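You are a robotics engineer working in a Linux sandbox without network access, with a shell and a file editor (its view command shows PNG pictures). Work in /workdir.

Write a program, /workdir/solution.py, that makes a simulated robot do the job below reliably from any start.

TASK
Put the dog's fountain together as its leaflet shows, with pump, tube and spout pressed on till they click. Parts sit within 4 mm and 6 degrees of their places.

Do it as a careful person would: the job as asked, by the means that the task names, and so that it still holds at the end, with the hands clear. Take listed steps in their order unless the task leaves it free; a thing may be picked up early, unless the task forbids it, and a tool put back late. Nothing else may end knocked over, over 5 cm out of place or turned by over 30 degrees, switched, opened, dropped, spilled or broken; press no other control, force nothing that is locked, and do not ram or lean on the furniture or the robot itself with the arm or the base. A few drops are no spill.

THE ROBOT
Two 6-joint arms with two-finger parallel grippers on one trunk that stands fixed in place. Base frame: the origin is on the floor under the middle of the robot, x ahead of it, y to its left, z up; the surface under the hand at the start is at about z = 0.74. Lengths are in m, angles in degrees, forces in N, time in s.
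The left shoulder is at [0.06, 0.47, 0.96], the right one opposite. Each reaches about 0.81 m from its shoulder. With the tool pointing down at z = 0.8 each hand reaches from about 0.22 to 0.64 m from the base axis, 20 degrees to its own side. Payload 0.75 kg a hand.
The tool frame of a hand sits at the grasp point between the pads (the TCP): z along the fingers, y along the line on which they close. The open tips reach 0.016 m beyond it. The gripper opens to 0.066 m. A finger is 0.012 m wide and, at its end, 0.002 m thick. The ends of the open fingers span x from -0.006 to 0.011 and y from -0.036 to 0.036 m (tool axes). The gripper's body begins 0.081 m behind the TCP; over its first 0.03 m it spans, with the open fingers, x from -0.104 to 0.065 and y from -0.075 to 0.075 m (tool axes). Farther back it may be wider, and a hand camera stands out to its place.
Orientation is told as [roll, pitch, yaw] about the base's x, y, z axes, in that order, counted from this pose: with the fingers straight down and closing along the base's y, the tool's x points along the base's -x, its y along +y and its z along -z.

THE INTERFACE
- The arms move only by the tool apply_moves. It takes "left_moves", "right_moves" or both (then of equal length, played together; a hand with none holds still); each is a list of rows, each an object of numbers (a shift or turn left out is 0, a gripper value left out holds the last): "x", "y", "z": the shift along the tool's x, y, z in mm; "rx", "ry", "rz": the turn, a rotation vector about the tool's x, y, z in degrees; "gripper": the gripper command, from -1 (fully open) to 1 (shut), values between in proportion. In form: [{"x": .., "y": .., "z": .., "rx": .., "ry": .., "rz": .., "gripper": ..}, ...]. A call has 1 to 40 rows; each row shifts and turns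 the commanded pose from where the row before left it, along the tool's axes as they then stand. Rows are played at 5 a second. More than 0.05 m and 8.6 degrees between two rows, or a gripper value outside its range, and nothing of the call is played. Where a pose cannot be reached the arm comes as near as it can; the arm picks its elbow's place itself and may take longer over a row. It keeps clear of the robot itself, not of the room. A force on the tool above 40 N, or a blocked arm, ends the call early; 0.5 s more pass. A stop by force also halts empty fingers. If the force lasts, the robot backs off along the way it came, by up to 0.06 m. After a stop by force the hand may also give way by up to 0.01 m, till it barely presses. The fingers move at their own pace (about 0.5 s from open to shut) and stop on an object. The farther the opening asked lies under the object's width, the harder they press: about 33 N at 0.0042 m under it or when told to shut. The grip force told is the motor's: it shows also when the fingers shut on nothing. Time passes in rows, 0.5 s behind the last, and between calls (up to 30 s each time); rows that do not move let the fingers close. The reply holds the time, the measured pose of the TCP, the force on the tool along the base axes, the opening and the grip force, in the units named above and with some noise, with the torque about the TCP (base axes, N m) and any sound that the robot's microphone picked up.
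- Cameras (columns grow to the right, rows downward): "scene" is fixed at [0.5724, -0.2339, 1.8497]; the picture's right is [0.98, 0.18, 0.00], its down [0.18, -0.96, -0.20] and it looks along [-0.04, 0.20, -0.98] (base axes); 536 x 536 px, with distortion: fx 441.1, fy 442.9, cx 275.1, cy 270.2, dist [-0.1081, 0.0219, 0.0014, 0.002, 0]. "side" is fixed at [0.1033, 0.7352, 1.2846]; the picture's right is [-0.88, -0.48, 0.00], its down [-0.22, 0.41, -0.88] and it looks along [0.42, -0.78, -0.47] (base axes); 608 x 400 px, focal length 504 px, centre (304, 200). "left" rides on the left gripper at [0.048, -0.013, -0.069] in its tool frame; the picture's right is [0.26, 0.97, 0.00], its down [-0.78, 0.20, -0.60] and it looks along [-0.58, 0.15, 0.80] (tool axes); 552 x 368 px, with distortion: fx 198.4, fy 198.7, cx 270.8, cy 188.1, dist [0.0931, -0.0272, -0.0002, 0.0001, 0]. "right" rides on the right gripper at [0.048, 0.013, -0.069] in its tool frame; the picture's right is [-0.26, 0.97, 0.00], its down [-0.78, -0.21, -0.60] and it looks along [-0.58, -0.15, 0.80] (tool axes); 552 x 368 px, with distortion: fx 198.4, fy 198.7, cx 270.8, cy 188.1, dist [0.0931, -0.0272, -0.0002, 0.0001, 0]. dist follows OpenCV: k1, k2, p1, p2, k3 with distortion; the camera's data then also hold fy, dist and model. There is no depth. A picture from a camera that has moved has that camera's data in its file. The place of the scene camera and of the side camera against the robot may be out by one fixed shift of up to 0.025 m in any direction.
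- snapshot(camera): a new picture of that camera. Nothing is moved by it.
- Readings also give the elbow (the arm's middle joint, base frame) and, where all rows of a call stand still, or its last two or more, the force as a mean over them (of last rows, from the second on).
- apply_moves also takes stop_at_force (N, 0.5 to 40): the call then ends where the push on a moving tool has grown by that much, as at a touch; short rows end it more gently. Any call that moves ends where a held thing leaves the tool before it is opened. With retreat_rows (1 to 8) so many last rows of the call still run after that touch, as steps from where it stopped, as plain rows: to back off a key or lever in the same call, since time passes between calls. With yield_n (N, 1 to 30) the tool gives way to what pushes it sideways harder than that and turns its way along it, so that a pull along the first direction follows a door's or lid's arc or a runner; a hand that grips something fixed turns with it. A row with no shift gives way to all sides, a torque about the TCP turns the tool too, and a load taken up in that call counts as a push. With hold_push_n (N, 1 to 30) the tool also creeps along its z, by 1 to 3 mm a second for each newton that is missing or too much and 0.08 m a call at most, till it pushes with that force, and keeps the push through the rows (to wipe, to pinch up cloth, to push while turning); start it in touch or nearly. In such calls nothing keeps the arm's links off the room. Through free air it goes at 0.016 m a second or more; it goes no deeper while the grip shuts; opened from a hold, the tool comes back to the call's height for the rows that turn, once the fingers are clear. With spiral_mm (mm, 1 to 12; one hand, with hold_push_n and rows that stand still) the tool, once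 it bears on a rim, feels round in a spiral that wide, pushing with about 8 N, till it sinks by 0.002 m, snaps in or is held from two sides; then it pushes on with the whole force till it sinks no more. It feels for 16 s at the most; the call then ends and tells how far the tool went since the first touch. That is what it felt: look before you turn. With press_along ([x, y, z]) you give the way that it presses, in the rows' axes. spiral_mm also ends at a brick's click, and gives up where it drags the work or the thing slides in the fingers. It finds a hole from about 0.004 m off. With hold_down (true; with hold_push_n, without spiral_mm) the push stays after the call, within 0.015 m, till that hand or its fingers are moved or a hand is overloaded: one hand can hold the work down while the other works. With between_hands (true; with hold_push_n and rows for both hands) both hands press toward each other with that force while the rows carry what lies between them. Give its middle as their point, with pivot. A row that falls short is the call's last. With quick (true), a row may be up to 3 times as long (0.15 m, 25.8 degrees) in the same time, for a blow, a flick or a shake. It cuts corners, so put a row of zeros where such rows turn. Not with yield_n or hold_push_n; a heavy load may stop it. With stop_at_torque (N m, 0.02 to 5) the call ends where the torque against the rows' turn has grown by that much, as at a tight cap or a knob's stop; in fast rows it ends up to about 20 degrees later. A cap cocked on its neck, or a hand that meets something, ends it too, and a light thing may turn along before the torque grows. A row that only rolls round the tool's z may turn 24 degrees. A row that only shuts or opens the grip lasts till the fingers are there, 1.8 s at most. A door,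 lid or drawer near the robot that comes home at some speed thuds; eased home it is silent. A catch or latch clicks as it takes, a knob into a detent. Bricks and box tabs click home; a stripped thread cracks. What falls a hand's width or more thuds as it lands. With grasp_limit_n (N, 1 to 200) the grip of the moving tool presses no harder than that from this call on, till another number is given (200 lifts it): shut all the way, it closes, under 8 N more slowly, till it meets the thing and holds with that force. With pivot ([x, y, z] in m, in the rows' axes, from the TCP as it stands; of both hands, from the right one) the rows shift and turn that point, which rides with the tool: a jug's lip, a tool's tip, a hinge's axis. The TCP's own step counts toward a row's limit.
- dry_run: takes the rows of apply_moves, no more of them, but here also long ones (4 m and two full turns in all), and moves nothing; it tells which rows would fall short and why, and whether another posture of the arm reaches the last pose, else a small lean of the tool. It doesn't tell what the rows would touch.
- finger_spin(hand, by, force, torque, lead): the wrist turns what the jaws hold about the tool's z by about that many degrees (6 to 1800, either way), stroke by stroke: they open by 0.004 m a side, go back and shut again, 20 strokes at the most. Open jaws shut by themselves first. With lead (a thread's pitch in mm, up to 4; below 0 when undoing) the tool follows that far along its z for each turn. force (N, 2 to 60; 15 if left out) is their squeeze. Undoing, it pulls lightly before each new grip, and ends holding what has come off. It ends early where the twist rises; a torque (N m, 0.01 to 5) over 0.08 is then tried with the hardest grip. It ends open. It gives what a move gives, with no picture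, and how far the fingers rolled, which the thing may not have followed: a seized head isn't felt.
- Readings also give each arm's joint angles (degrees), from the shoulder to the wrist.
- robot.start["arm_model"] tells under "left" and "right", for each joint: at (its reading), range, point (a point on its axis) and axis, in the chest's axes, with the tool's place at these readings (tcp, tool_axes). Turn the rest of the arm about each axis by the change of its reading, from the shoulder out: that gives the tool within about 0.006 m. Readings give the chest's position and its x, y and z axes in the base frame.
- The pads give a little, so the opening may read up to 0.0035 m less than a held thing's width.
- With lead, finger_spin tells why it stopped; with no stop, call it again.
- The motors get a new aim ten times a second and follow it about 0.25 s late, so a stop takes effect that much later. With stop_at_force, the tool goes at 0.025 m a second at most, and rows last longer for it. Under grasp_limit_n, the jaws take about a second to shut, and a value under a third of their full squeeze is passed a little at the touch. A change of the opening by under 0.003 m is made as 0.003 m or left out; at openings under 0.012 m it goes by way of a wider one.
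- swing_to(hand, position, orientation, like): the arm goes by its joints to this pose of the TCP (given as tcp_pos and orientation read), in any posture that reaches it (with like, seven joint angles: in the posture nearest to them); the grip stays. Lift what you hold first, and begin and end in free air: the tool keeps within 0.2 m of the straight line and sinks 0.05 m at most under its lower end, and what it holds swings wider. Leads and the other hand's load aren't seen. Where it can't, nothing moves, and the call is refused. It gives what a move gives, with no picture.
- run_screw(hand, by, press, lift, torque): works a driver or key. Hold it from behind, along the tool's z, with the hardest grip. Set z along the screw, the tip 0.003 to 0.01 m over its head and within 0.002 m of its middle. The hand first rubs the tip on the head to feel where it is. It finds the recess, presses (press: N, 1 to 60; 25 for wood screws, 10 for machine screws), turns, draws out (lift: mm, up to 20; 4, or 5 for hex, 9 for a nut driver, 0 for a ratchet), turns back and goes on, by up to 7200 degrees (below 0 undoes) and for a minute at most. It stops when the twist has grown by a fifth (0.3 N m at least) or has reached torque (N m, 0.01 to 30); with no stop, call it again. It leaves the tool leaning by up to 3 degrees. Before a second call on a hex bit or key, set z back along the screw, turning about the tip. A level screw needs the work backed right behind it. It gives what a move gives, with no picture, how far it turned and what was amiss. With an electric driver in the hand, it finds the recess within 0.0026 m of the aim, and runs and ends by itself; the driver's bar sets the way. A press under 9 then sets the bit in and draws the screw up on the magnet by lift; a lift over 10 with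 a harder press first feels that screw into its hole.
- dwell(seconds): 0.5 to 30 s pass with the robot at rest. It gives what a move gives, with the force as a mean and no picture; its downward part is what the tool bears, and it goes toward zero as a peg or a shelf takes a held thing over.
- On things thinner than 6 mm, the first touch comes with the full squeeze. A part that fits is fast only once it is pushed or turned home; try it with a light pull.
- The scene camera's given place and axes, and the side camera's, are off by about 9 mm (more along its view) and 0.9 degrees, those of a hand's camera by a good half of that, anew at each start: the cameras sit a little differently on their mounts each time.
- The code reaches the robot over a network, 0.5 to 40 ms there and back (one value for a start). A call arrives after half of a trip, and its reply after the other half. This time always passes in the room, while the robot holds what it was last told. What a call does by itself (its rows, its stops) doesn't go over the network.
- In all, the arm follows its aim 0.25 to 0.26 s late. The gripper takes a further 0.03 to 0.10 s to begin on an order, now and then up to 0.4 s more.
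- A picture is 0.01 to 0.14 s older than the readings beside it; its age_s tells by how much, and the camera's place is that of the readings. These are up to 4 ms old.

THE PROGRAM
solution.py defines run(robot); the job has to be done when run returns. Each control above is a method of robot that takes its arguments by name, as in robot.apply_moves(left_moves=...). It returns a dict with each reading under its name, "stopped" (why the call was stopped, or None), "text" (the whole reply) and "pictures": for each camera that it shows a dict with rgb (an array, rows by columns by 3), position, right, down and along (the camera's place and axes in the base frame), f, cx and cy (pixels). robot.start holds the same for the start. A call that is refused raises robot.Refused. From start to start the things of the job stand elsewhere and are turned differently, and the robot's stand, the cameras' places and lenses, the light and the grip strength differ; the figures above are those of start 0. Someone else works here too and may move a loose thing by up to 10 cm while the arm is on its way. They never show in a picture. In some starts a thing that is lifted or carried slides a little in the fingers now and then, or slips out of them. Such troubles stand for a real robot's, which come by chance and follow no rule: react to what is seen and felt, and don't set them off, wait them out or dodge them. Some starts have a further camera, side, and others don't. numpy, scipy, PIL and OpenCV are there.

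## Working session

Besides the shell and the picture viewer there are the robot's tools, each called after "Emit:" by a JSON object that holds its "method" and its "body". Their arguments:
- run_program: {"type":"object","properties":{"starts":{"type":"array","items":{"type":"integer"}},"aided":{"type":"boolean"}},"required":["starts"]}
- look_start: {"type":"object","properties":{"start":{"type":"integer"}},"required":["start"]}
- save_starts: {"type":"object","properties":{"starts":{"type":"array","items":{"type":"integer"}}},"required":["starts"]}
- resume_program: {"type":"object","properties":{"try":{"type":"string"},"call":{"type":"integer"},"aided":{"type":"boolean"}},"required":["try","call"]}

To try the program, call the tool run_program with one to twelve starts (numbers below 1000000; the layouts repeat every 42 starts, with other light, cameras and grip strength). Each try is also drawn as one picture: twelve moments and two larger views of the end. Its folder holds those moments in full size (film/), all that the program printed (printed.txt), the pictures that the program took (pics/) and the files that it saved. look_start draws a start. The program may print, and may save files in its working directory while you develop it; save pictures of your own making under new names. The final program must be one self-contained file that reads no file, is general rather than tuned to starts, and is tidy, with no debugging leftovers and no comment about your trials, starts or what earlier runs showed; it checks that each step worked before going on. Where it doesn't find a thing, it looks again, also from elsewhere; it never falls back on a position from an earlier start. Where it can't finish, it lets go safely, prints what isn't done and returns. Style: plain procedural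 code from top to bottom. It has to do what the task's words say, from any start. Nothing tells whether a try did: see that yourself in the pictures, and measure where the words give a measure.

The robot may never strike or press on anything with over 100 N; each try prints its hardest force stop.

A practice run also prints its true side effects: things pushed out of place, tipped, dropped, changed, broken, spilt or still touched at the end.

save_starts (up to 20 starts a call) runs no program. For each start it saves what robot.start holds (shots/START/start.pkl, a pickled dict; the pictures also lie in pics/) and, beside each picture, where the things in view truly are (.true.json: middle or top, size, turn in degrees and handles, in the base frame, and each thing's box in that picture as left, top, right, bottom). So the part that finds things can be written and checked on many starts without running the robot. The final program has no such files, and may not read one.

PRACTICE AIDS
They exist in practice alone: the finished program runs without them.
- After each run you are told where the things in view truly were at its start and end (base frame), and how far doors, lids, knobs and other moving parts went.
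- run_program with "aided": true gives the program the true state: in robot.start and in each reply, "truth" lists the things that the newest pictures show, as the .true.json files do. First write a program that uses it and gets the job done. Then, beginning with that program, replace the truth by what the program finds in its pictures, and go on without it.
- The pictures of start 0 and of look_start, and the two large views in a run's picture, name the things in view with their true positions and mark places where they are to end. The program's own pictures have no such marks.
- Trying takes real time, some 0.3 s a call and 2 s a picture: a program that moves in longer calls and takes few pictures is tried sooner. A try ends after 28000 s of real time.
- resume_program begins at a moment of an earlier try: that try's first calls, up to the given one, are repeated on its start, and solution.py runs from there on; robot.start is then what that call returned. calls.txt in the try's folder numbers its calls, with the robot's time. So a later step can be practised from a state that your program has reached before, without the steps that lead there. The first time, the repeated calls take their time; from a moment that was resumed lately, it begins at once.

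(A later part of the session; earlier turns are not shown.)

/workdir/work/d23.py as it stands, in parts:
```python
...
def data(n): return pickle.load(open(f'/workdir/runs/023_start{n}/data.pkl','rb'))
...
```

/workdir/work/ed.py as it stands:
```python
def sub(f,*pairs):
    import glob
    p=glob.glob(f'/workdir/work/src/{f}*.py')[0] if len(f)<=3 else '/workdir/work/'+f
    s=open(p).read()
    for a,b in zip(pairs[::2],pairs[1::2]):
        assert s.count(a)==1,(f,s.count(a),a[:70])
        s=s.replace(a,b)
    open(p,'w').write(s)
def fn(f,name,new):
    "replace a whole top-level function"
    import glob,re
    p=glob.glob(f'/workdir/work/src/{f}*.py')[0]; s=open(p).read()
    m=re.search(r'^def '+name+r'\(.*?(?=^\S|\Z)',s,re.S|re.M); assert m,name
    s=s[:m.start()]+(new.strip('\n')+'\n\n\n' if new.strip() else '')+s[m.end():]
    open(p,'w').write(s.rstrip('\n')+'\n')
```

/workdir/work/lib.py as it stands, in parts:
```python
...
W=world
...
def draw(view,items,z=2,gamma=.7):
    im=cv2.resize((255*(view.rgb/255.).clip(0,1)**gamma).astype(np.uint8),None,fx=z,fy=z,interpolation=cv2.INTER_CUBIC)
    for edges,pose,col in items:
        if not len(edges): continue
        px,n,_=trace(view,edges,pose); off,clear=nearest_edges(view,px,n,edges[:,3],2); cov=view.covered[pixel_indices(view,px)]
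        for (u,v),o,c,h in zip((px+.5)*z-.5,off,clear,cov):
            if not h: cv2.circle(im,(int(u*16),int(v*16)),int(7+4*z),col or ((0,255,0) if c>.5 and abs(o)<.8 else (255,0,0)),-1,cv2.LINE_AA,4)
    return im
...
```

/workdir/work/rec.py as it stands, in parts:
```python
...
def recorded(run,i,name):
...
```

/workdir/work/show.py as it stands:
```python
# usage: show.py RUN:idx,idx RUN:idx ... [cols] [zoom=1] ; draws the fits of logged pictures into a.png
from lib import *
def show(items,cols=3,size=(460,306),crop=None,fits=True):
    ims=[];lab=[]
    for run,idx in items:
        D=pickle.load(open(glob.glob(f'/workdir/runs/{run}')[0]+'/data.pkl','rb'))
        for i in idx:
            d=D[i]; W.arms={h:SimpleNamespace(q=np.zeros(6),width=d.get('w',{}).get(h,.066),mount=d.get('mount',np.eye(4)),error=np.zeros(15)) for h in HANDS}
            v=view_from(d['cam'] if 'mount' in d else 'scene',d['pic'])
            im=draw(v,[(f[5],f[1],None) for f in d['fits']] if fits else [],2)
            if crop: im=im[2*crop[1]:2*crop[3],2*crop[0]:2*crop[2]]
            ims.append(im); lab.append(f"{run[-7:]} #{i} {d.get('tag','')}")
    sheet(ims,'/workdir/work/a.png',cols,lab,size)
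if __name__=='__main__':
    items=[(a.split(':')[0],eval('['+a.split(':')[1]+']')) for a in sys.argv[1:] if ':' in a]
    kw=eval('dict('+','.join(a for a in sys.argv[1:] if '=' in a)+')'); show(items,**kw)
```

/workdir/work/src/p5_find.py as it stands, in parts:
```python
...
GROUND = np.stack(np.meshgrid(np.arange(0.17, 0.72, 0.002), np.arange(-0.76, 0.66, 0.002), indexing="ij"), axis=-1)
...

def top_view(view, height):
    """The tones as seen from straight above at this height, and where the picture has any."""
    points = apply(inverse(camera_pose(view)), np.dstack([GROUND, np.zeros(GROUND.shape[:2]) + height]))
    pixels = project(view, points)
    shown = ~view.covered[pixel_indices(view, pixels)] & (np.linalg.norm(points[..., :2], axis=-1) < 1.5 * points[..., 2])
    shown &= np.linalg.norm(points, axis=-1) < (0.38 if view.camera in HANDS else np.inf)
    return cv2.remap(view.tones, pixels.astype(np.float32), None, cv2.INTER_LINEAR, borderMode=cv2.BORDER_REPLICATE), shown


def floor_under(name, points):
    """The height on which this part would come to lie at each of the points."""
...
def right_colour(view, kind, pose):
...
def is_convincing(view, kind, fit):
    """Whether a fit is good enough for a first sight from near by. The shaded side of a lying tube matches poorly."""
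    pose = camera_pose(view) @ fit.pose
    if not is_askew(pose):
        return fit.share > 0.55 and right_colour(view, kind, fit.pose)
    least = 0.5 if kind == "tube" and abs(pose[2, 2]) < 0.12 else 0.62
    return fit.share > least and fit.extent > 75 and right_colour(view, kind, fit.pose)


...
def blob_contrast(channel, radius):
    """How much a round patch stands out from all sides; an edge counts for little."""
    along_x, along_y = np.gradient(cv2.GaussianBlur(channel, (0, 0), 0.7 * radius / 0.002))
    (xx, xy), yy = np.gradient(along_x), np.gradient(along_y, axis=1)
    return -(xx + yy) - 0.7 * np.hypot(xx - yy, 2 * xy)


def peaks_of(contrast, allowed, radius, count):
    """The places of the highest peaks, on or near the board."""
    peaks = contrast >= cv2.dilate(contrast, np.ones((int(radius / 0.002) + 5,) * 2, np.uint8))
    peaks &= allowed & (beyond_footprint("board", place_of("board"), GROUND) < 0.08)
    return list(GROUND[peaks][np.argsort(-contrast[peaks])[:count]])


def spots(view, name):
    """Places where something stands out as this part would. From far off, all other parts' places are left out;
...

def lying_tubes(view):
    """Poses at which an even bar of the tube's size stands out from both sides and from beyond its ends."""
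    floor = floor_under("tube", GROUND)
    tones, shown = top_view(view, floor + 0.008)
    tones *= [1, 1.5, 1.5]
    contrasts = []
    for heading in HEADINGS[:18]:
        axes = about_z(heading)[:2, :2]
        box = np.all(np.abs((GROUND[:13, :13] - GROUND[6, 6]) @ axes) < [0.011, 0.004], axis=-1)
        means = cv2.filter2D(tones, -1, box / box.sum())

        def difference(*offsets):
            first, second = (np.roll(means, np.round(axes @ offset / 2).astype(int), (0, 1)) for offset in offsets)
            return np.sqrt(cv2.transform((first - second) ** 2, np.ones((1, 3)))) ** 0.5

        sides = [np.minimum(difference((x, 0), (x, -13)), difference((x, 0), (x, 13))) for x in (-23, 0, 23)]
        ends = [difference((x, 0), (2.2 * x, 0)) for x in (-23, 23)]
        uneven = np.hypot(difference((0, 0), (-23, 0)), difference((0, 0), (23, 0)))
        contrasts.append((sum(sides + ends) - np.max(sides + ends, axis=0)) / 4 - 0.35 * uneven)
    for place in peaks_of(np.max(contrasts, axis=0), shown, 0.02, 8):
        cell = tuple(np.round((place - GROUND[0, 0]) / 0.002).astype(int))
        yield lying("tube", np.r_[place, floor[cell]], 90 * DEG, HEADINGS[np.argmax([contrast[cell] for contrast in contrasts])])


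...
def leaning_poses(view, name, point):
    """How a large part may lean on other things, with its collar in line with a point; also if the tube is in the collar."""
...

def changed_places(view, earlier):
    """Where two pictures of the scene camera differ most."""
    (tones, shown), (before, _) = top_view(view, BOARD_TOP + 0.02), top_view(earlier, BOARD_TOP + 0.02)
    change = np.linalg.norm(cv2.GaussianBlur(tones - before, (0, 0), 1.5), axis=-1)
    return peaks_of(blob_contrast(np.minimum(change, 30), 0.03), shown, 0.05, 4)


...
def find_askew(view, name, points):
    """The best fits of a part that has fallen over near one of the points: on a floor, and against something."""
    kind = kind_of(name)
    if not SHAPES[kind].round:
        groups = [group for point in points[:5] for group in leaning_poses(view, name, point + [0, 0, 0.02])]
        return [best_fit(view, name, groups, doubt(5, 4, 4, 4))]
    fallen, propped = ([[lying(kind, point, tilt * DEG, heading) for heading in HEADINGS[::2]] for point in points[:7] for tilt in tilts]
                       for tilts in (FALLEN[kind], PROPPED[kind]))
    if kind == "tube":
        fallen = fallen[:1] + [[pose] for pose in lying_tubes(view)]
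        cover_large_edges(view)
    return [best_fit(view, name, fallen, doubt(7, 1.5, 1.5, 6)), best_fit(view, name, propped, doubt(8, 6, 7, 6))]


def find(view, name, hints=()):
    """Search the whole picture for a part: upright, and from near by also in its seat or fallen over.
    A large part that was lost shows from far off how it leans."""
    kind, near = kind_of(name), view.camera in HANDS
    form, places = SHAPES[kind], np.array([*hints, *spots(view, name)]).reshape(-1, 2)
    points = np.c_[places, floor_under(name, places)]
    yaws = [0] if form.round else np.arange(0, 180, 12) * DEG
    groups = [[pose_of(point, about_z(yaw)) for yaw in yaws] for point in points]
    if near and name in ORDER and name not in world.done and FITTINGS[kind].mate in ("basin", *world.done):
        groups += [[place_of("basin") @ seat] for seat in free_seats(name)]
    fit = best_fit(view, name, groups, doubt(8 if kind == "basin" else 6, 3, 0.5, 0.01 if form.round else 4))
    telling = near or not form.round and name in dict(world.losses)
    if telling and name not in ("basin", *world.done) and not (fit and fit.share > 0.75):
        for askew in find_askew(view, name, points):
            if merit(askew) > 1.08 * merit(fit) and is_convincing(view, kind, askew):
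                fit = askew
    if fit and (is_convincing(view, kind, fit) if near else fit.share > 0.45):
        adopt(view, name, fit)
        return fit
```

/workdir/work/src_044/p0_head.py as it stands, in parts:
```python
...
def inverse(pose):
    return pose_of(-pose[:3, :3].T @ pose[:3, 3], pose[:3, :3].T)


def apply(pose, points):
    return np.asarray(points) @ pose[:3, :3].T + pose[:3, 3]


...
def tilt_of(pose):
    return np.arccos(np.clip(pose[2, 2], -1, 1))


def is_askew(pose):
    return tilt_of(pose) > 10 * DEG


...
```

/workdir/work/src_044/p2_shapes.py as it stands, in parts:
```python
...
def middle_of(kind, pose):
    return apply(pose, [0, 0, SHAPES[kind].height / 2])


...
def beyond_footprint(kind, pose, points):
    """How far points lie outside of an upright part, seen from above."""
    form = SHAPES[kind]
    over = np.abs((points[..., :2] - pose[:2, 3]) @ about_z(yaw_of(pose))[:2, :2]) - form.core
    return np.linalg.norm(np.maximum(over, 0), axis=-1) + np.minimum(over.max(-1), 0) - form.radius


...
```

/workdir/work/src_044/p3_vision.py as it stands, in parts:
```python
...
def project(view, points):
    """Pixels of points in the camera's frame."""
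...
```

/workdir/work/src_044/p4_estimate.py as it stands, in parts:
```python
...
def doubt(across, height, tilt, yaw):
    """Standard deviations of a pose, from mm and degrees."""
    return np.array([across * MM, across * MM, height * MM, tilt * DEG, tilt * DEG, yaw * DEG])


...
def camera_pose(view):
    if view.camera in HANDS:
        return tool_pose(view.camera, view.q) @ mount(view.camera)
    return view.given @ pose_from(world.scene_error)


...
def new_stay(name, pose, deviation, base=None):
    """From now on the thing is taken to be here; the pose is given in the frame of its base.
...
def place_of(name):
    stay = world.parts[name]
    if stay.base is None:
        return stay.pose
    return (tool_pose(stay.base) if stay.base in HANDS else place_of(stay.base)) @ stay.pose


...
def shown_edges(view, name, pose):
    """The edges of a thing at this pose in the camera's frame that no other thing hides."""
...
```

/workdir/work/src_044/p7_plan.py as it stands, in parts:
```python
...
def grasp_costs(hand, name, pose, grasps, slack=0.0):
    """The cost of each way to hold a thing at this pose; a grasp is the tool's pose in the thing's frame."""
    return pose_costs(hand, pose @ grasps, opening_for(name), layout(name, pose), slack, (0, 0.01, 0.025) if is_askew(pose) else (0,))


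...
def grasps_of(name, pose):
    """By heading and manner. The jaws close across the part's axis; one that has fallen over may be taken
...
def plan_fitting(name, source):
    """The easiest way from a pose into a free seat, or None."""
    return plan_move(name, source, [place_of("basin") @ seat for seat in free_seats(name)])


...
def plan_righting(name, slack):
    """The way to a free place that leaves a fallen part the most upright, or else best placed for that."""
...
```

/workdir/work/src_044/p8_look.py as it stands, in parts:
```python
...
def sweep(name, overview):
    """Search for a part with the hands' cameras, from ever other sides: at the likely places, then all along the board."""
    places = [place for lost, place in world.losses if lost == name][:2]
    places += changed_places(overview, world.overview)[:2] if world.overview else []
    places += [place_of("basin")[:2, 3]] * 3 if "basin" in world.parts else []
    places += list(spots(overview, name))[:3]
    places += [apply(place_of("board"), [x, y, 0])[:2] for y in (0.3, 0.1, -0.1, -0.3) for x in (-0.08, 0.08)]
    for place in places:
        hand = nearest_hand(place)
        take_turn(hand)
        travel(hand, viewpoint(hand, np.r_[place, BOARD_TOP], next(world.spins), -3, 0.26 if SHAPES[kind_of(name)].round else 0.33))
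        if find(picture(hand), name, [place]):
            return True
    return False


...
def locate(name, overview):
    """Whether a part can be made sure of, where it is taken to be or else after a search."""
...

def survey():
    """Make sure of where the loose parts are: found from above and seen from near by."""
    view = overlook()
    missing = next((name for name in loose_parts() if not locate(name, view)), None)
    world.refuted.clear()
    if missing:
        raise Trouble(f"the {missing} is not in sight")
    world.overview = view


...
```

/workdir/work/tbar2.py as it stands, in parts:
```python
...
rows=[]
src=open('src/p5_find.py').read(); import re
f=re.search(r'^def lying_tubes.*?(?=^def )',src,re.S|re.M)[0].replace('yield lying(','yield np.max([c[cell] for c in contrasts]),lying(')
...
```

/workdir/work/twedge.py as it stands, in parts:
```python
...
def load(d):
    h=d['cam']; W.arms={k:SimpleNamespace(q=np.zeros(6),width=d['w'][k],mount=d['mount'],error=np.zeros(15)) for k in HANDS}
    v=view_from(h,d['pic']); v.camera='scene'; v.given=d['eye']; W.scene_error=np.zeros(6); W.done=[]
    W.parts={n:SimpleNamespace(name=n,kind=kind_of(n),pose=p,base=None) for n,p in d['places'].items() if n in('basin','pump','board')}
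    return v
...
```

```bash
cd /workdir/work; export OMP_NUM_THREADS=1 OPENBLAS_NUM_THREADS=1; cat > t.py <<'E'
from rec import *
ims=[]
for run,name,n in (('041_start5','plate',0),('041_start1','plate',523),('041_start2','tray',400),('041_start8','tray',462)):
    D=pickle.load(open(f'/workdir/runs/{run}/data.pkl','rb'))
    i=86 if not n else next(i for i,d in enumerate(D) if d['n']>n and d['cam']=='scene')
    v,T=recorded(run,i,name); c=np.array(T[0]['centre']); print(run,i,c*1000,T[0]['tilt'])
    sp=np.array(list(spots(v,name))); print((sp*1000).round().tolist())
    pts=np.c_[sp,floor_under(name,sp)]
    for f in find_askew(v,name,pts):
        if f:
            P=camera_pose(v)@f.pose; print(f'{f.share:.2f}',f.extent,(middle_of(name,P)-c)*1000,tilt_of(P)/DEG)
    im=draw(v,[(shown_edges(v,name,f.pose),f.pose,None)] if f else [],z=3); u,w=project(v,apply(inverse(camera_pose(v)),c))*3
    ims.append(cv2.getRectSubPix(im,(450,450),(float(u),float(w))))
cv2.imwrite('a.png',np.hstack(ims)[...,::-1])
E
python3 t.py
```

```text
041_start5 86 [407. -98. 794.] 30
[[508.0, -30.0], [216.0, 368.0], [294.0, -82.0], [452.0, 112.0], [266.0, 404.0], [206.0, -116.0]]
0.27 192 [-127.6   26.5   78.5] 12.356102123932638
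041_start1 87 [354.  44. 864.] 19
[[454.0, 130.0], [250.0, 282.0], [436.0, 138.0], [398.0, 154.0], [378.0, 162.0], [416.0, 146.0]]
0.21 168 [33.3 79.9 12.5] 5.230510141637873
041_start2 69 [ 586. -218.  808.] 0
[[690.0, -304.0], [632.0, -114.0], [306.0, -362.0], [306.0, -272.0], [308.0, -106.0], [268.0, -622.0]]
0.19 168 [19.7 96.4 27.3] 1.8190884760591117
041_start8 87 [522. 243. 771.] 5
[[524.0, 262.0], [708.0, 28.0], [268.0, 114.0], [460.0, 112.0], [714.0, -266.0], [522.0, 240.0]]
0.63 444 [1.6 9.1 6.6] 3.4614954515789282
```

View /workdir/work/a.png

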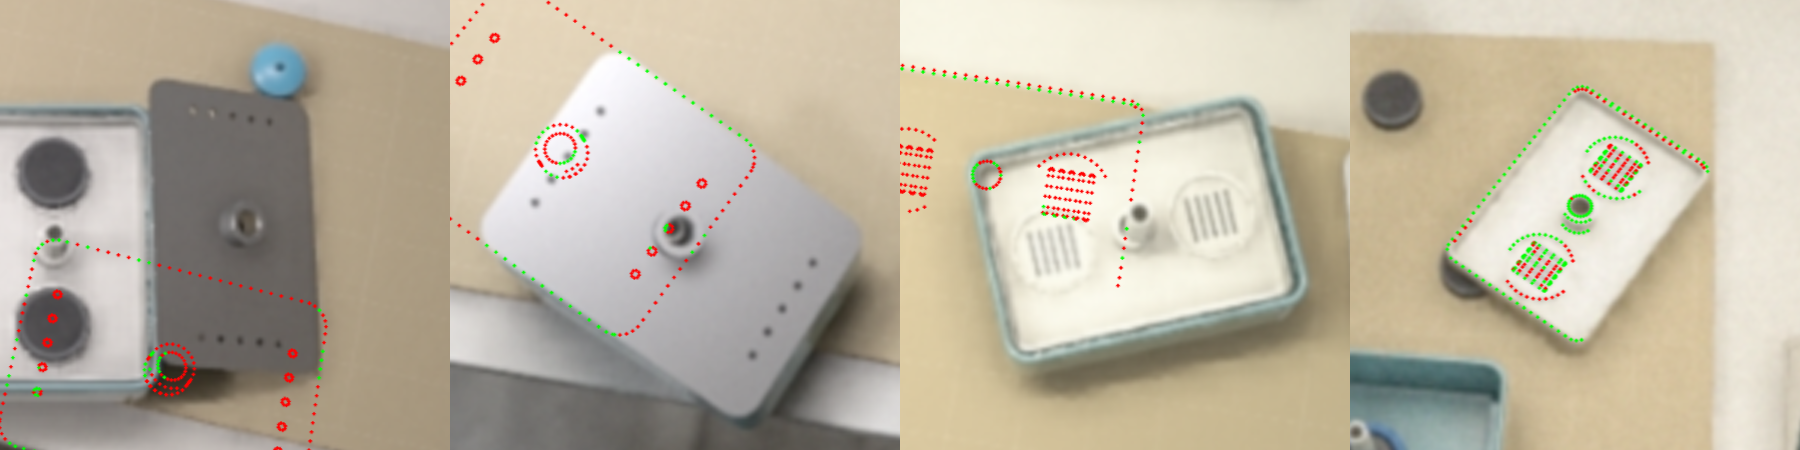

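```bash
cd /workdir/work; export OMP_NUM_THREADS=1 OPENBLAS_NUM_THREADS=1; cat > e.py <<'E'
from ed import *
sub('p5','''def lying_tubes(view):''','''def collars(view, name):
    """Where the collar of a large part may be, light or dark, near the place where the part was lost."""
    tones, shown = top_view(view, floor_under(name, GROUND) + 0.02)
    near = shown & (np.linalg.norm(GROUND - lost_at(name)[0], axis=-1) < 0.15)
    return [place for sign in (1, -1) for place in peaks_of(blob_contrast(sign * tones[..., 0], 0.01), near, 0.01, 5)]


def lying_tubes(view):''',
'''def top_view(view, height):''','''def lost_at(name):
    """The places where a part was lost, the latest first."""
    return [place for lost, place in world.losses if lost == name]


def top_view(view, height):''',
'''        groups = [group for point in points[:5] for group in leaning_poses(view, name, point + [0, 0, 0.02])]
''','''        places = np.array(collars(view, name) if view.camera == "scene" else points[:5, :2]).reshape(-1, 2)
        groups = [group for point in np.c_[places, floor_under(name, places) + 0.02] for group in leaning_poses(view, name, point)]
''',
'''name in dict(world.losses)''','''lost_at(name)''')
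sub('p8','''[place for lost, place in world.losses if lost == name][:2]''','''lost_at(name)[:2]''')
E
python3 e.py; cat > t.py <<'E'
from rec import *
ims=[]
for run,name,n in (('041_start5','plate',0),('041_start1','plate',523),('041_start2','tray',400),('041_start8','tray',462))[int(sys.argv[1])::2]:
    D=pickle.load(open(f'/workdir/runs/{run}/data.pkl','rb'))
    i=86 if not n else next(i for i,d in enumerate(D) if d['n']>n and d['cam']=='scene')
    v,T=recorded(run,i,name); c=np.array(T[0]['centre']); print(run,i,c*1000,T[0]['tilt'],W.losses); W.losses=W.losses or [(name,c[:2]+[.03,.04])]
    print((np.array(collars(v,name))*1000).round().tolist()); t0=time.time()
    f=find(v,name)
    if f:
        P=place_of(name); print(f'{time.time()-t0:.0f}s {f.share:.2f}',f.extent,(middle_of(name,P)-c)*1000,tilt_of(P)/DEG)
    else:
        f=find_askew(v,name,None)[0]; P=camera_pose(v)@f.pose; print('NONE',f'{time.time()-t0:.0f}s {f.share:.2f}',f.extent,(middle_of(name,P)-c)*1000,tilt_of(P)/DEG)
E
python3 t.py 0 > o1.txt & python3 t.py 1 > o2.txt; wait; cat o1.txt o2.txt
```

```text
041_start5 86 [407. -98. 794.] 30 [('plate', array([ 0.4, -0. ])), ('tube', array([ 0.3, -0.1])), ('pump', array([0.4, 0.2]))]
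[[306.0, 32.0], [410.0, 56.0], [318.0, 12.0], [392.0, 20.0], [394.0, 52.0], [280.0, -50.0], [366.0, 40.0], [420.0, 86.0], [444.0, -12.0], [264.0, 48.0]]
NONE 54s 0.45 316 [-56.3 129.9  96.5] 6.1459733102313026
041_start2 69 [ 586. -218.  808.] 0 [('tray', array([ 0.6, -0.2])), ('tube', array([ 0.4, -0.2])), ('tube', array([ 0.5, -0.2]))]
[[592.0, -226.0], [688.0, -304.0], [574.0, -234.0], [632.0, -116.0], [482.0, -172.0], [550.0, -320.0], [604.0, -132.0], [654.0, -290.0], [506.0, -162.0], [682.0, -326.0]]
23s 0.85 480 [-2.5 -4.8 -1.4] 1.5427374283788713
041_start1 87 [354.  44. 864.] 19 [('plate', array([0.3, 0. ])), ('tube', array([ 0.4, -0. ]))]
[[360.0, 46.0], [338.0, 32.0], [454.0, 130.0], [378.0, 162.0], [350.0, -74.0], [254.0, -12.0], [354.0, 190.0], [328.0, 158.0], [448.0, 142.0], [448.0, 112.0]]
22s 0.90 528 [-4.6 -1.5  0. ] 18.633285642491593
041_start8 87 [522. 243. 771.] 5 [('tray', array([0.5, 0.3])), ('tube', array([ 0.6, -0. ])), ('tube', array([0.5, 0.2])), ('tube', array([0.6, 0.2])), ('tube', array([0.5, 0.1])), ('tube', array([0.7, 0. ]))]
[[524.0, 262.0], [424.0, 192.0], [524.0, 240.0], [562.0, 176.0], [512.0, 140.0], [528.0, 154.0], [434.0, 212.0], [454.0, 196.0], [608.0, 290.0], [532.0, 340.0]]
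16s 0.62 432 [ 1.5 16.3 -9.1] 0.02434928063762721
```

```bash
cd /workdir/work; export OMP_NUM_THREADS=1 OPENBLAS_NUM_THREADS=1; cat > e.py <<'E'
from ed import *
fn('p5','changed_places','''
def change_in(view):
    """How much a picture of the scene camera differs from that of the last survey."""
    now, before = (top_view(each, BOARD_TOP + 0.02)[0] for each in (view, world.overview or view))
    return np.minimum(np.linalg.norm(cv2.GaussianBlur(now - before, (0, 0), 1.5), axis=-1), 30)


def changed_places(view):
    return peaks_of(blob_contrast(change_in(view), 0.03), top_view(view, BOARD_TOP + 0.02)[1], 0.05, 2)


def collars(view, name):
    """Where the scene camera shows a new spot, light or dark, near the place where a large part was lost."""
    tones, shown = top_view(view, floor_under(name, GROUND) + 0.02)
    near = shown & (np.linalg.norm(GROUND - lost_at(name)[0], axis=-1) < 0.15)
    novelty = cv2.blur(change_in(view), (21, 21)) ** 2
    return [place for sign in (1, -1) for place in peaks_of(novelty * blob_contrast(sign * tones[..., 0], 0.01), near, 0.01, 5)]
''')
s=open('src/p5_find.py').read()
a=s.index('def collars(view, name):'); b=s.index('def lying_tubes')
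s=s[:a]+s[b:]; open('src/p5_find.py','w').write(s)
sub('p8','changed_places(overview, world.overview)[:2] if world.overview else []','changed_places(overview) if world.overview else []')
E
python3 e.py; grep -n "def collars" src/p5*; python3 t.py 0 > o1.txt & python3 t.py 1 > o2.txt; wait; cat o1.txt o2.txt | cut -c1-200
```

```text
225:def collars(view, name):
041_start5 86 [407. -98. 794.] 30 [('plate', array([ 0.4, -0. ])), ('tube', array([ 0.3, -0.1])), ('pump', array([0.4, 0.2]))]
[[294.0, -84.0], [504.0, -34.0], [298.0, -116.0], [400.0, -114.0], [424.0, -114.0], [414.0, -102.0], [420.0, -126.0], [310.0, -98.0], [494.0, -72.0], [496.0, -16.0]]
20s 0.76 340 [ 2.3 -8.9 -2.8] 28.987888363773077
041_start2 69 [ 586. -218.  808.] 0 [('tray', array([ 0.6, -0.2])), ('tube', array([ 0.4, -0.2])), ('tube', array([ 0.5, -0.2]))]
[[592.0, -226.0], [574.0, -234.0], [594.0, -284.0], [644.0, -198.0], [662.0, -264.0], [604.0, -132.0], [654.0, -290.0], [552.0, -318.0], [566.0, -318.0], [508.0, -162.0]]
27s 0.85 480 [-2.5 -4.8 -1.4] 1.5427374283788713
041_start1 87 [354.  44. 864.] 19 [('plate', array([0.3, 0. ])), ('tube', array([ 0.4, -0. ]))]
[[360.0, 46.0], [338.0, 32.0], [454.0, 130.0], [378.0, 162.0], [398.0, 154.0], [448.0, 142.0], [392.0, 166.0], [410.0, 158.0], [430.0, 150.0], [356.0, 188.0]]
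29s 0.90 528 [-4.6 -1.5  0. ] 18.633285642491593
041_start8 87 [522. 243. 771.] 5 [('tray', array([0.5, 0.3])), ('tube', array([ 0.6, -0. ])), ('tube', array([0.5, 0.2])), ('tube', array([0.6, 0.2])), ('tube', array([0.5, 0.1])), ('tube', array([0.7
[[526.0, 260.0], [522.0, 240.0], [562.0, 176.0], [490.0, 202.0], [510.0, 142.0], [528.0, 154.0], [438.0, 216.0], [454.0, 198.0], [514.0, 192.0], [566.0, 210.0]]
17s 0.62 432 [ 1.5 16.3 -9.1] 0.02434928063762721
```

```bash
cd /workdir/work; export OMP_NUM_THREADS=1 OPENBLAS_NUM_THREADS=1; cat > t.py <<'E'
from rec import *
v,T=recorded('041_start5',92,'plate'); P=pickle.load(open('plate.pkl','rb')); new_stay('plate',P,doubt(2,2,2,2)); W.shunned=[]
def lean(t): return np.arccos(-t[2,2])/DEG
t0=time.time(); p=plan_fitting('plate',P); print(p and (p.hand,p.cost,lean(P@p.grasp),lean(p.target@p.grasp)),time.time()-t0)
for s in (0,4*MM):
    p=plan_righting('plate',s); print(p and (p.hand,p.cost,lean(P@p.grasp),lean(p.target@p.grasp),p.target[:3,3]),time.time()-t0)
g=grasps_of('plate',P)
for h in HANDS: c=grasp_costs(h,'plate',P,g); print(h,np.isfinite(c).sum(),c.min())
E
python3 t.py
```

```text
('right', np.float64(1.9825778706258403), np.float64(14.609639867349063), np.float64(15.03548857902703)) 1.5138883590698242
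('right', np.float64(0.9797443357705238), np.float64(16.174772357721654), np.float64(14.999999999999995), array([ 0.4, -0.3,  0.8])) 5.955137729644775
('right', np.float64(0.9797443357705238), np.float64(16.174772357721654), np.float64(14.999999999999995), array([ 0.4, -0.3,  0.8])) 10.66276478767395
left 21 2.204008155642429
right 940 0.41445951661447566
```

```bash
cd /workdir/work; cat hook_drop.py; cat drops.txt; cat brief.py
```

```text
# practice only: lets go of chosen parts on the way to the basin
_k=int(os.getcwd().split('start')[-1]); _rng=np.random.default_rng(_k+int(os.getcwd().split('/')[-1][:3])*1000)
_drops=set(eval(open('/workdir/work/drops.txt').read())(_k))
_ins=G['insert']
def ins(h,n,seat):
    if n in _drops:
        _drops.discard(n); u=_rng.uniform(-.1,1.15)
        goal=raised(aim(n,seat),max(FITTINGS[kind_of(n)].entries[0]+.025,.06)); now=tool_pose(h)
        if u>1: G['travel'](h,goal)
        elif u>0:
            mid=between(now,goal,u); G['travel'](h,within_reach(h,raised(mid,now[2,3]-mid[2,3])))
        if _rng.random()<.5 and n!='ring':
            G['glide'](h,tool_pose(h)@pose_of(0,about_y(-_rng.uniform(4,12)*DEG)))
        G['set_jaws'](h,OPEN); take_readings(W.robot.dwell(seconds=1.5)); G['set_jaws'](h,0,grasp_limit_n=200)
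        out('>> DROP',n,f'u={u:.2f}',mm(place_of(n)[:3,3]),[(mm(t['centre']).tolist(),t['tilt']) for t in S.truth if true_pose(t)[0]==kind_of(n)])
        raise Trouble('dropped')
    return _ins(h,n,seat)
G['insert']=ins
_last=max(_drops,key=ORDER.index); _conf=G['confirm']; _tr=[0]
def conf(h,n,s):
    _conf(h,n,s)
    if n==_last: raise StopAsyncIteration
G['confirm']=conf
_sw=G['sweep']
def sw(n,v):
    r=_sw(n,v); _tr[0]+=not r
    if _tr[0]>1: raise StopAsyncIteration
    return r
G['sweep']=sw
lambda k:[('tube','tray'),('tube','plate')][k%2]
# brief.py RUN [lines] : one-line-per-event digest of the logs
import sys,glob,re
for f in sorted(glob.glob(f'/workdir/runs/{sys.argv[1]}*/log.txt'),key=lambda s:int(s.split('start')[1].split('/')[0])):
    L=open(f).read().splitlines(); ev=[]; cur=''
    for l in L:
        if re.search(r'>>|MISSING|settle False|\*\* heard: (?!snap)|Error|Traceback',l) or '!!' in l and 'row 1 ' not in l: ev.append(re.sub(r'\s+',' ',l)[:170])
    seq=' '.join((re.search(r'(shift_basin|set_down|insert) (l|r)\w+ (\w+)?',l) or [0,'','',''])[1][:2]+':'+(re.search(r'(shift_basin|set_down|insert) (l|r)\w+ (\w+)?',l)[3] or '')[:3] for l in L if re.search(r'(shift_basin|set_down|insert) (l|r)',l))
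    print('==',f.split('/')[3],L[-1].strip(),'|',seq.replace('in:',''))
    for e in ev[:int(sys.argv[2]) if len(sys.argv)>2 else 8]: print('   ',e)
```

```bash
cd /workdir/work; cp hook_drop.py hook.py; echo "lambda k:('tray','plate')" > drops.txt
```

```text
(no output)
```

Emit:
{"method": "run_program", "body": {"starts": [5,17,22,25], "aided": true}}

```text
start 5: the program ran to its end; ended at 1450 s after 604 calls; force stops 0; side effects: none; picture: runs/045_start5/film.png
truly, at the start (base frame, m): fountain basin middle [0.533, 0.062, 0.787], turned 10.0 degrees; foam ring middle [0.365, -0.211, 0.761], turned 69.0 degrees; filter tray middle [0.549, 0.272, 0.762], turned -155.0 degrees; carbon filter middle [0.348, 0.305, 0.757], turned -112.0 degrees; carbon filter middle [0.34, 0.163, 0.757], turned -122.0 degrees; drinking plate middle [0.547, -0.248, 0.762], turned 177.0 degrees; water pump middle [0.329, 0.401, 0.77], turned -76.0 degrees; riser tube middle [0.331, -0.092, 0.788], turned -89.0 degrees; spout cap middle [0.521, -0.105, 0.763], turned 155.0 degrees; beige work board middle [0.43, -0.005, 0.749], turned -89.0 degrees
truly, at the end (base frame, m): fountain basin middle [0.355, 0.03, 0.787], turned 12.0 degrees; foam ring middle [0.355, 0.03, 0.772], turned 94.0 degrees; filter tray middle [0.355, 0.028, 0.808], turned -168.0 degrees; carbon filter middle [0.411, 0.04, 0.807], turned -117.0 degrees; carbon filter middle [0.3, 0.017, 0.807], turned -112.0 degrees; drinking plate middle [0.466, -0.133, 0.776], turned -177.0 degrees; water pump middle [0.355, 0.03, 0.776], turned -116.0 degrees; riser tube middle [0.355, 0.03, 0.824], turned -91.0 degrees; spout cap middle [0.52, -0.105, 0.763], turned 155.0 degrees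; folded blue shorts middle [0.412, 0.745, 0.764], turned -89.0 degrees; folded grey shorts middle [0.404, 0.742, 0.748], turned -91.0 degrees; beige work board middle [0.429, -0.005, 0.749], turned -89.0 degrees; dog fountain leaflet middle [0.798, -0.003, 0.873], turned -89.0 degrees
truly, parts that move: laundry light switch turns from -7 (shut) to 7 (open) degrees: 7 at the start, 7 to 7 on the way, 7 at the end
Trouble: dropped.
Trouble: dropped.
Trouble: the cap is not in sight.

start 17: the program ran to its end; ended at 584 s after 465 calls; force stops 0; side effects: none; picture: runs/045_start17/film.png
truly, at the start (base frame, m): fountain basin middle [0.555, -0.079, 0.787], turned 106.0 degrees; foam ring middle [0.286, -0.272, 0.761], turned 51.0 degrees; filter tray middle [0.552, 0.192, 0.762], turned 43.0 degrees; carbon filter middle [0.326, 0.25, 0.757], turned -111.0 degrees; carbon filter middle [0.376, 0.136, 0.757], turned -53.0 degrees; drinking plate middle [0.536, -0.398, 0.762], turned -159.0 degrees; water pump middle [0.356, 0.007, 0.77], turned -179.0 degrees; riser tube middle [0.325, -0.199, 0.788], turned -90.0 degrees; spout cap middle [0.268, -0.391, 0.763], turned -50.0 degrees; beige work board middle [0.425, -0.114, 0.749], turned -90.0 degrees
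truly, at the end (base frame, m): fountain basin middle [0.368, -0.042, 0.787], turned 62.0 degrees; foam ring middle [0.367, -0.042, 0.772], turned -19.0 degrees; filter tray middle [0.369, -0.043, 0.808], turned 61.0 degrees; carbon filter middle [0.395, 0.006, 0.807], turned -139.0 degrees; carbon filter middle [0.342, -0.093, 0.807], turned -101.0 degrees; drinking plate middle [0.367, -0.042, 0.83], turned -118.0 degrees; water pump middle [0.368, -0.042, 0.776], turned 111.0 degrees; riser tube middle [0.368, -0.042, 0.824], turned -130.0 degrees; spout cap middle [0.268, -0.391, 0.763], turned -50.0 degrees; beige work board middle [0.425, -0.114, 0.749], turned -90.0 degrees; folded blue shorts middle [0.412, 0.595, 0.764], turned -89.0 degrees; folded grey shorts middle [0.404, 0.592, 0.748], turned -91.0 degrees; dog fountain leaflet middle [0.797, -0.115, 0.873], turned -91.0 degrees
Trouble: dropped.
Trouble: dropped.

start 22: the program ran to its end; ended at 2011 s after 617 calls; force stops 0; side effects: none; picture: runs/045_start22/film.png
truly, at the start (base frame, m): fountain basin middle [0.582, -0.199, 0.787], turned -12.0 degrees; foam ring middle [0.388, -0.43, 0.761], turned -160.0 degrees; filter tray middle [0.592, 0.183, 0.762], turned 126.0 degrees; carbon filter middle [0.43, 0.243, 0.757], turned 62.0 degrees; carbon filter middle [0.393, 0.102, 0.757], turned -151.0 degrees; drinking plate middle [0.581, -0.43, 0.762], turned 144.0 degrees; water pump middle [0.458, -0.04, 0.77], turned 35.0 degrees; riser tube middle [0.393, -0.241, 0.788], turned -91.0 degrees; spout cap middle [0.313, -0.18, 0.758], turned 156.0 degrees; beige work board middle [0.495, -0.158, 0.749], turned -91.0 degrees
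truly, at the end (base frame, m): fountain basin middle [0.373, -0.052, 0.787], turned -10.0 degrees; foam ring middle [0.373, -0.053, 0.772], turned -127.0 degrees; filter tray middle [0.372, -0.054, 0.808], turned 169.0 degrees; carbon filter middle [0.427, -0.065, 0.807], turned 62.0 degrees; carbon filter middle [0.317, -0.044, 0.807], turned -141.0 degrees; drinking plate middle [0.421, -0.177, 0.803], turned 174.0 degrees; water pump middle [0.373, -0.052, 0.776], turned 24.0 degrees; riser tube middle [0.373, -0.052, 0.824], turned -86.0 degrees; spout cap middle [0.295, -0.179, 0.758], turned 145.0 degrees; folded blue shorts middle [0.462, 0.545, 0.764], turned -89.0 degrees; folded grey shorts middle [0.454, 0.542, 0.748], turned -91.0 degrees; dog fountain leaflet middle [0.825, -0.23, 0.873], turned -91.0 degrees; beige work board middle [0.494, -0.158, 0.749], turned -91.0 degrees
Trouble: the ring is not where it was.
Trouble: dropped.
Trouble: dropped.
Trouble: the plate is not in sight.

start 25: the program ran to its end; ended at 668 s after 472 calls; force stops 0; side effects: none; picture: runs/045_start25/film.png
truly, at the start (base frame, m): fountain basin middle [0.604, -0.083, 0.787], turned 172.0 degrees; foam ring middle [0.379, -0.078, 0.761], turned -100.0 degrees; filter tray middle [0.569, 0.296, 0.762], turned -147.0 degrees; carbon filter middle [0.378, 0.347, 0.757], turned -15.0 degrees; carbon filter middle [0.523, 0.083, 0.757], turned -136.0 degrees; drinking plate middle [0.581, -0.364, 0.762], turned 154.0 degrees; water pump middle [0.407, 0.111, 0.77], turned -82.0 degrees; riser tube middle [0.377, -0.14, 0.788], turned -88.0 degrees; spout cap middle [0.354, -0.327, 0.763], turned -178.0 degrees; beige work board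 middle [0.474, -0.051, 0.749], turned -88.0 degrees
truly, at the end (base frame, m): fountain basin middle [0.364, 0.061, 0.787], turned 132.0 degrees; foam ring middle [0.364, 0.062, 0.772], turned -151.0 degrees; filter tray middle [0.365, 0.06, 0.808], turned 132.0 degrees; carbon filter middle [0.403, 0.018, 0.807], turned -34.0 degrees; carbon filter middle [0.328, 0.101, 0.807], turned -121.0 degrees; drinking plate middle [0.365, 0.062, 0.83], turned 131.0 degrees; water pump middle [0.364, 0.061, 0.776], turned 167.0 degrees; riser tube middle [0.364, 0.061, 0.824], turned -156.0 degrees; spout cap middle [0.354, -0.327, 0.763], turned -178.0 degrees; beige work board middle [0.474, -0.051, 0.749], turned -88.0 degrees
Trouble: dropped.
Trouble: dropped.
Trouble: the right arm stopped in row 5 (right hand): the held thing left the tool; the commanded pose is now the measured one.
```

```bash
cd /workdir/work; python3 brief.py 045 14 | cut -c1-170; grep -n "DROP plate" -A28 ../runs/045_start5/log.txt | cut -c1-150;  grep -n "DROP plate" -A16 ../runs/045_start22/log.txt | cut -c1-150
```

```text
== 045_start5 604 end t=1450 real=1775 cpu=643 | sh: pum rin tub tra fir sec
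     235 >> DROP tray u=0.78 [404.2 75.9 892.5] [([384.0, 221.0, 773.0], 6)]
     235 >> Trouble: dropped.
     244 look #42 l MISSING tray:0.71/245/54[-1.8 -3.7 7.6] tray:0.70/243/45[-1.7 -3.8 7.5] ba T[384. 221. 773.] t6
     250 look #44 l MISSING tray:0.68/234/42 ba ri pl ca T[340. 164. 757.] t0
     253 look #45 l MISSING tr ba ri pu tu T[340. 164. 757.] t0
     317 settle False [ 1.9 -1.1 3.2] yaw 0.1 ang 1.0
     465 >> DROP plate u=0.42 [ 467.7 -143.6 887.7] [([466.0, -133.0, 776.0], 8)]
     465 >> Trouble: dropped.
     474 look #84 r MISSING tr se T[ 466. -133. 776.] t8
     477 look #85 r MISSING tr ba se T[ 466. -133. 776.] t8
     486 look #88 r MISSING pl tr ba se T[ 520. -105. 763.] t0
     489 look #89 r MISSING pl tr ba T[ 520. -105. 763.] t0
     544 >> Trouble: the cap is not in sight.
     604 >> practice ends early
== 045_start17 465 end t=584 real=665 cpu=63 | sh: pum rin tub sh: fir sec pla
     134 !! stopped in row 2 (right hand): the held thing left the tool; the comma w 0.066 0.0501 t=179.3 T[ 287. -270. 771.] t1
     164 !! stopped in row 3 (right hand): the held thing left the tool; the comma w 0.066 0.0543 t=211.4 T[-1.1 -0.8] z10 t5
     249 look #40 r MISSING basi:0.86/40/34[33.5 -9.9 0.5] basi:0.86/40/42[33.5 -9.9 0.5] pl T[368. -42. 787.] t0
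     282 >> DROP tray u=1.04 [361.7 -42.7 886.4] [([368.0, -43.0, 808.0], 0)]
     282 >> Trouble: dropped.
     364 look #63 l MISSING tr ba tu pl ca | in[ 0.4 -0.7 14.7] t0.4 T[55.1 -1.3] z50 t0 T[-55.9 -1.4] z63 t1
     409 ** heard: thud
     411 >> DROP plate u=0.19 [ 496.3 -331.7 890.1] [([506.0, -328.0, 762.0], 0)]
     411 >> Trouble: dropped.
     465 >> practice ends early
== 045_start22 617 end t=2011 real=3263 cpu=1779 | pum rin tub sh: tra fir sec
     40 look #11 r MISSING pl ba
     43 look #12 r MISSING ba cap:0.51/11/11[-18.7 19.4 7.2]
     106 look #24 r MISSING pl ba
     106 >> Trouble: the ring is not where it was.
     257 >> DROP tray u=1.09 [385.4 -53. 882.9] [([373.0, -52.0, 837.0], 0)]
     257 >> Trouble: dropped.
     299 settle False [ 0.8 0.7 -0.1] yaw -0.0 ang 0.6 T[0.8 1.2] z117 t0 y0
     420 look #71 l MISSING tr ba tu | in[ 0.6 -0.7 13.5] t0.6 T[55.1 -1.5] z61 t1 T[-56.5 -1.8] z50 t0
     462 >> DROP plate u=0.71 [ 443.2 -162.4 888.5] [([421.0, -177.0, 803.0], 39)]
     462 >> Trouble: dropped.
     471 look #79 r MISSING plat:0.59/139/0[ 0.4 -0.3 -1.1] tr ba se fi tu T[ 421. -177. 803.] t39
     474 look #80 r MISSING plat:0.55/105/0[ 0.4 -0.6 -1.1] tr ba se T[ 421. -177. 803.] t39
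     477 look #81 r MISSING plat:0.60/111/0[ 0.8 -0.8 -1.1] tr ba se fi T[ 421. -177. 803.] t39
     481 look #82 r MISSING plat:0.60/146/0[ 0.6 -0.5 -1.3] tr T[ 421. -177. 803.] t39
== 045_start25 472 end t=668 real=768 cpu=124 | sh: pum rin tub sh: fir sec pla pla
     265 >> DROP tray u=1.12 [365.3 56.8 887.5] [([364.0, 61.0, 808.0], 0)]
     265 >> Trouble: dropped.
     382 >> DROP plate u=0.93 [381.5 19.4 877.9] [([415.0, -11.0, 843.0], 17)]
     382 >> Trouble: dropped.
     418 !! stopped in row 5 (right hand): the held thing left the tool; the comma w 0.066 0.0 t=582.0 T[ 0.1 12. ] z71 t24 y11
     418 >> Trouble: the right arm stopped in row 5 (right hand): the held thing left the tool; the commanded pose is now the measured one.
     472 >> practice ends early
133: 465   >> DROP plate u=0.42 [ 467.7 -143.6  887.7] [([466.0, -133.0, 776.0], 8)]
134- 465 >> Trouble: dropped.
135- 465 regroup [65.6, 0.0]
136- 468 advance plate t=731 cpu=165
137- 471   find plate scene 0.78 [ 470.8 -143.8  750. ] t0 T[ 466. -133.  776.] t8
138- 471   find cap scene NONE
139- 474   look #84 r MISSING  tr se T[ 466. -133.  776.] t8
140- 477   look #85 r MISSING  tr ba se T[ 466. -133.  776.] t8
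141- 477   sweep plate
142- 480     find plate right 0.87 [ 470. -142.  763.] t8 T[ 466. -133.  776.] t8
143- 483   look #87 r ok  plat:0.82/163/0[-0.3 -0.3  0.7] tr ba se tu T[ 466. -133.  776.] t8
144- 486   look #88 r MISSING  pl tr ba se T[ 520. -105.  763.] t0
145- 489   look #89 r MISSING  pl tr ba T[ 520. -105.  763.] t0
146- 489   sweep cap
147- 492     find cap right NONE
148- 495     find cap right NONE
149- 498     find cap right NONE
150- 502     find cap left NONE
151- 505     find cap left NONE
152- 508     find cap left NONE
153- 512     find cap right NONE
154- 516     find cap left NONE
155- 519     find cap left NONE
156- 522     find cap left NONE
157- 525     find cap left NONE
158- 528     find cap left NONE
159- 531     find cap left NONE
160- 535     find cap right NONE
161- 538     find cap right NONE
136: 462   >> DROP plate u=0.71 [ 443.2 -162.4  888.5] [([421.0, -177.0, 803.0], 39)]
137- 462 >> Trouble: dropped.
138- 462 regroup [65.8, 0.0]
139- 465 advance plate t=638 cpu=101
140- 468   find plate scene 0.74 [ 432.6 -170.9  793.5] t40 T[ 421. -177.  803.] t39
141- 471   look #79 r MISSING  plat:0.59/139/0[ 0.4 -0.3 -1.1] tr ba se fi tu T[ 421. -177.  803.] t39
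142- 474   look #80 r MISSING  plat:0.55/105/0[ 0.4 -0.6 -1.1] tr ba se T[ 421. -177.  803.] t39
143- 477   look #81 r MISSING  plat:0.60/111/0[ 0.8 -0.8 -1.1] tr ba se fi T[ 421. -177.  803.] t39
144- 481   look #82 r MISSING  plat:0.60/146/0[ 0.6 -0.5 -1.3] tr T[ 421. -177.  803.] t39
145- 484   look #83 r MISSING  plat:0.54/112/0[ 0.7 -0.4 -1.2] tr ba fi tu T[ 421. -177.  803.] t39
146- 484   sweep plate
147- 487     find plate right NONE
148- 490     find plate right NONE
149- 493     find plate right NONE
150- 496     find plate right NONE
151- 499     find plate right NONE
152- 502     find plate right NONE
```

```bash
cd /workdir/work; cat > e.py <<'E'
from ed import *
sub('p5','''    if not is_askew(pose):
        return fit.share > 0.55 and right_colour(view, kind, fit.pose)''','''    if not (is_askew(pose) and SHAPES[kind].round):
        return fit.share > 0.55 and right_colour(view, kind, fit.pose)''')
sub('p8','''def survey():''','''def is_buried(name):
    """Whether a small part is taken to be under a large one that has fallen on it, and which is fitted first."""
    earlier = [other for other in ("tray", "plate") if other in world.parts and other not in world.done
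               and name in ORDER[ORDER.index(other) + 1:]]
    return name in world.parts and any(beyond_footprint(other, place_of(other), place_of(name)[:3, 3]) < 0.01 for other in earlier)


def survey():''',
'''if not locate(name, view)), None)''','''if not (is_buried(name) or locate(name, view))), None)''')
E
python3 e.py; head -50 ../runs/045_start22/log.txt | cut -c1-160;  python3 show.py 045_start22:11,12,13,23,24,25 cols=3
```

```text
   0 advance pump t=0 cpu=0
   9   look #1 l ok  tray:0.85/303/3[-0.1  0.   0.2] T[592. 183. 762.] t0
  12   look #2 l ok  tray:0.87/302/1[ 0.1  0.1 -0.1] se T[592. 183. 762.] t0
  15   look #3 l ok  tray:0.86/315/2[ 0.  -0.2 -0. ] ba fi pu T[592. 183. 762.] t0
  18   look #4 l ok  ba pl pu
  22   look #5 r ok  plat:0.84/153/2[-0.1  0.   0.2] ba T[ 581. -430.  762.] t0
  25   look #6 r ok  plat:0.75/146/0[0.  0.1 0.2] ba tr T[ 581. -430.  762.] t0
  28   look #7 r ok  plat:0.78/159/1[ 0.1 -0.2 -0.3] T[ 581. -430.  762.] t0
  31   look #8 r ok  ba pl tr pu tu
  34   find cap scene 0.55 [ 690.5 -297.4  739.2] t0
  37   look #10 r ok  pl ba ring:0.82/82/0[-0.1  0.   0.3] tu T[ 388. -430.  761.] t0
  40   look #11 r MISSING  pl ba
  43   look #12 r MISSING  ba cap:0.51/11/11[-18.7  19.4   7.2]
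  43   sweep cap
  46     find cap right NONE
  49     find cap right NONE
  52     find cap right 0.63 [ 338.5 -180.8  750.2] t53 T[ 313. -180.  758.] t53
  55   look #16 r ok  ba cap:0.73/48/8[-0.   0.5 -1.3] pu fi se T[ 313. -180.  758.] t53
  58   pick_up right pump lean 10 at [469.7 -43.3 750.1]
  63     look #18 r ok  ba tr pump:0.70/54/0[ 0.1  0.1 -0.1] fi T[458. -40. 770.] t0
  67     look #19 r ok  pump:0.68/53/0[ 0.1  0.1 -0. ] tr fi T[458. -40. 770.] t0
  77     look #20 r ok  pump:0.73/47/0[ 0.2  0.2 -0.4] ba tr fi | in[ 0.1  0.1 19.3] t0.8 T[458. -40. 878.] t0
  77   pick_up w=38.5
  77   insert right pump d=0.597
  81     look #21 r ok  basi:0.61/68/0[-0.2 -0.1  0.5] pump:0.63/41/0[ 0.4  0.2 -0.7] | in[ 0.1  0.1 19.5] t0.5 T[-1.  -0.2] z64 t1 T[ 582. -199.  787.] t0
  84     look #22 r ok  ba pump:0.63/41/7[-1.8 -1.   2.7] | in[ 0.1  0.2 20.6] t2.1 T[-1.7 -1.4] z16 t1
  87     settle True [ 0.3 -0.2  0. ] yaw -0.4 ang 0.5 T[0. 0.] z16 t1
  90     sink [ 0.6 -0.2  0.5] F[-11.8  -5.7   6. ]
  94       ** heard: snap
  94     press_home True [ 0.4 -0.8 -0.6] F[ 4.3  2.4 19.4] cmd 18
  97 advance ring t=189 cpu=50
 101   pick_up right ring lean 10 at [ 399.4 -433.4  750. ]
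 106     look #24 r MISSING  pl ba
 106 >> Trouble: the ring is not where it was.
 106 regroup [66.0, 66.0]
 109 advance ring t=203 cpu=51
 112   find ring scene 0.89 [ 429.7 -506.5  750. ] t0 T[ 418. -503.  761.] t0
 115   look #26 r ok  pl ring:0.87/84/0[-0.2  0.   0.5] T[ 418. -503.  761.] t0
 115   pick_up right ring lean 10 at [ 430.1 -506.5  750. ]
 120     look #27 r ok  pl ring:0.79/81/1[-0.2  0.1  0.6] T[ 418. -503.  761.] t0
 124     look #28 r ok  ring:0.81/83/1[-0.3  0.1  0.5] pl T[ 418. -503.  761.] t0
 131     !! stopped in row 1 (right hand): the held thing left the tool; the comma w 0.066 0.0494 t=226.9  T[ 419. -503.  761.] t0
 135     look #29 r ok  ring:0.73/65/2[ 0.7 -0.  -0.8] pl | in[ 2.  -0.1 14.9] t4.6 T[ 432. -504.  876.] t3
 135   pick_up w=49.4
 135   insert right ring d=0.597
 140     look #30 r ok  basi:0.64/63/0[0.  0.1 0.4] ring:0.56/51/1[ 0.5  0.2 -0.8] pu | in[ 1.9 -0.1 15.2] t0.3 T[-0.2  1. ] z69 t2 T[ 582. -199.  787.] t0
 143     look #31 r ok  ba ring:0.55/50/1[ 0.8  0.3 -1.2] pu | in[ 1.9 -0.1 15.1] t0.6 T[ 0.4 -2. ] z41 t2
 145     settle True [0.4 0.2 1.6] yaw -0.0 ang 0.3 T[0. 0.] z41 t1
 146     settle True [-0.  -0.   0.4] yaw -0.3 ang 0.5 T[ 0.2 -1. ] z34 t2
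 147     jaws 54.9  T[ 0.2 -1. ] z31 t3
```

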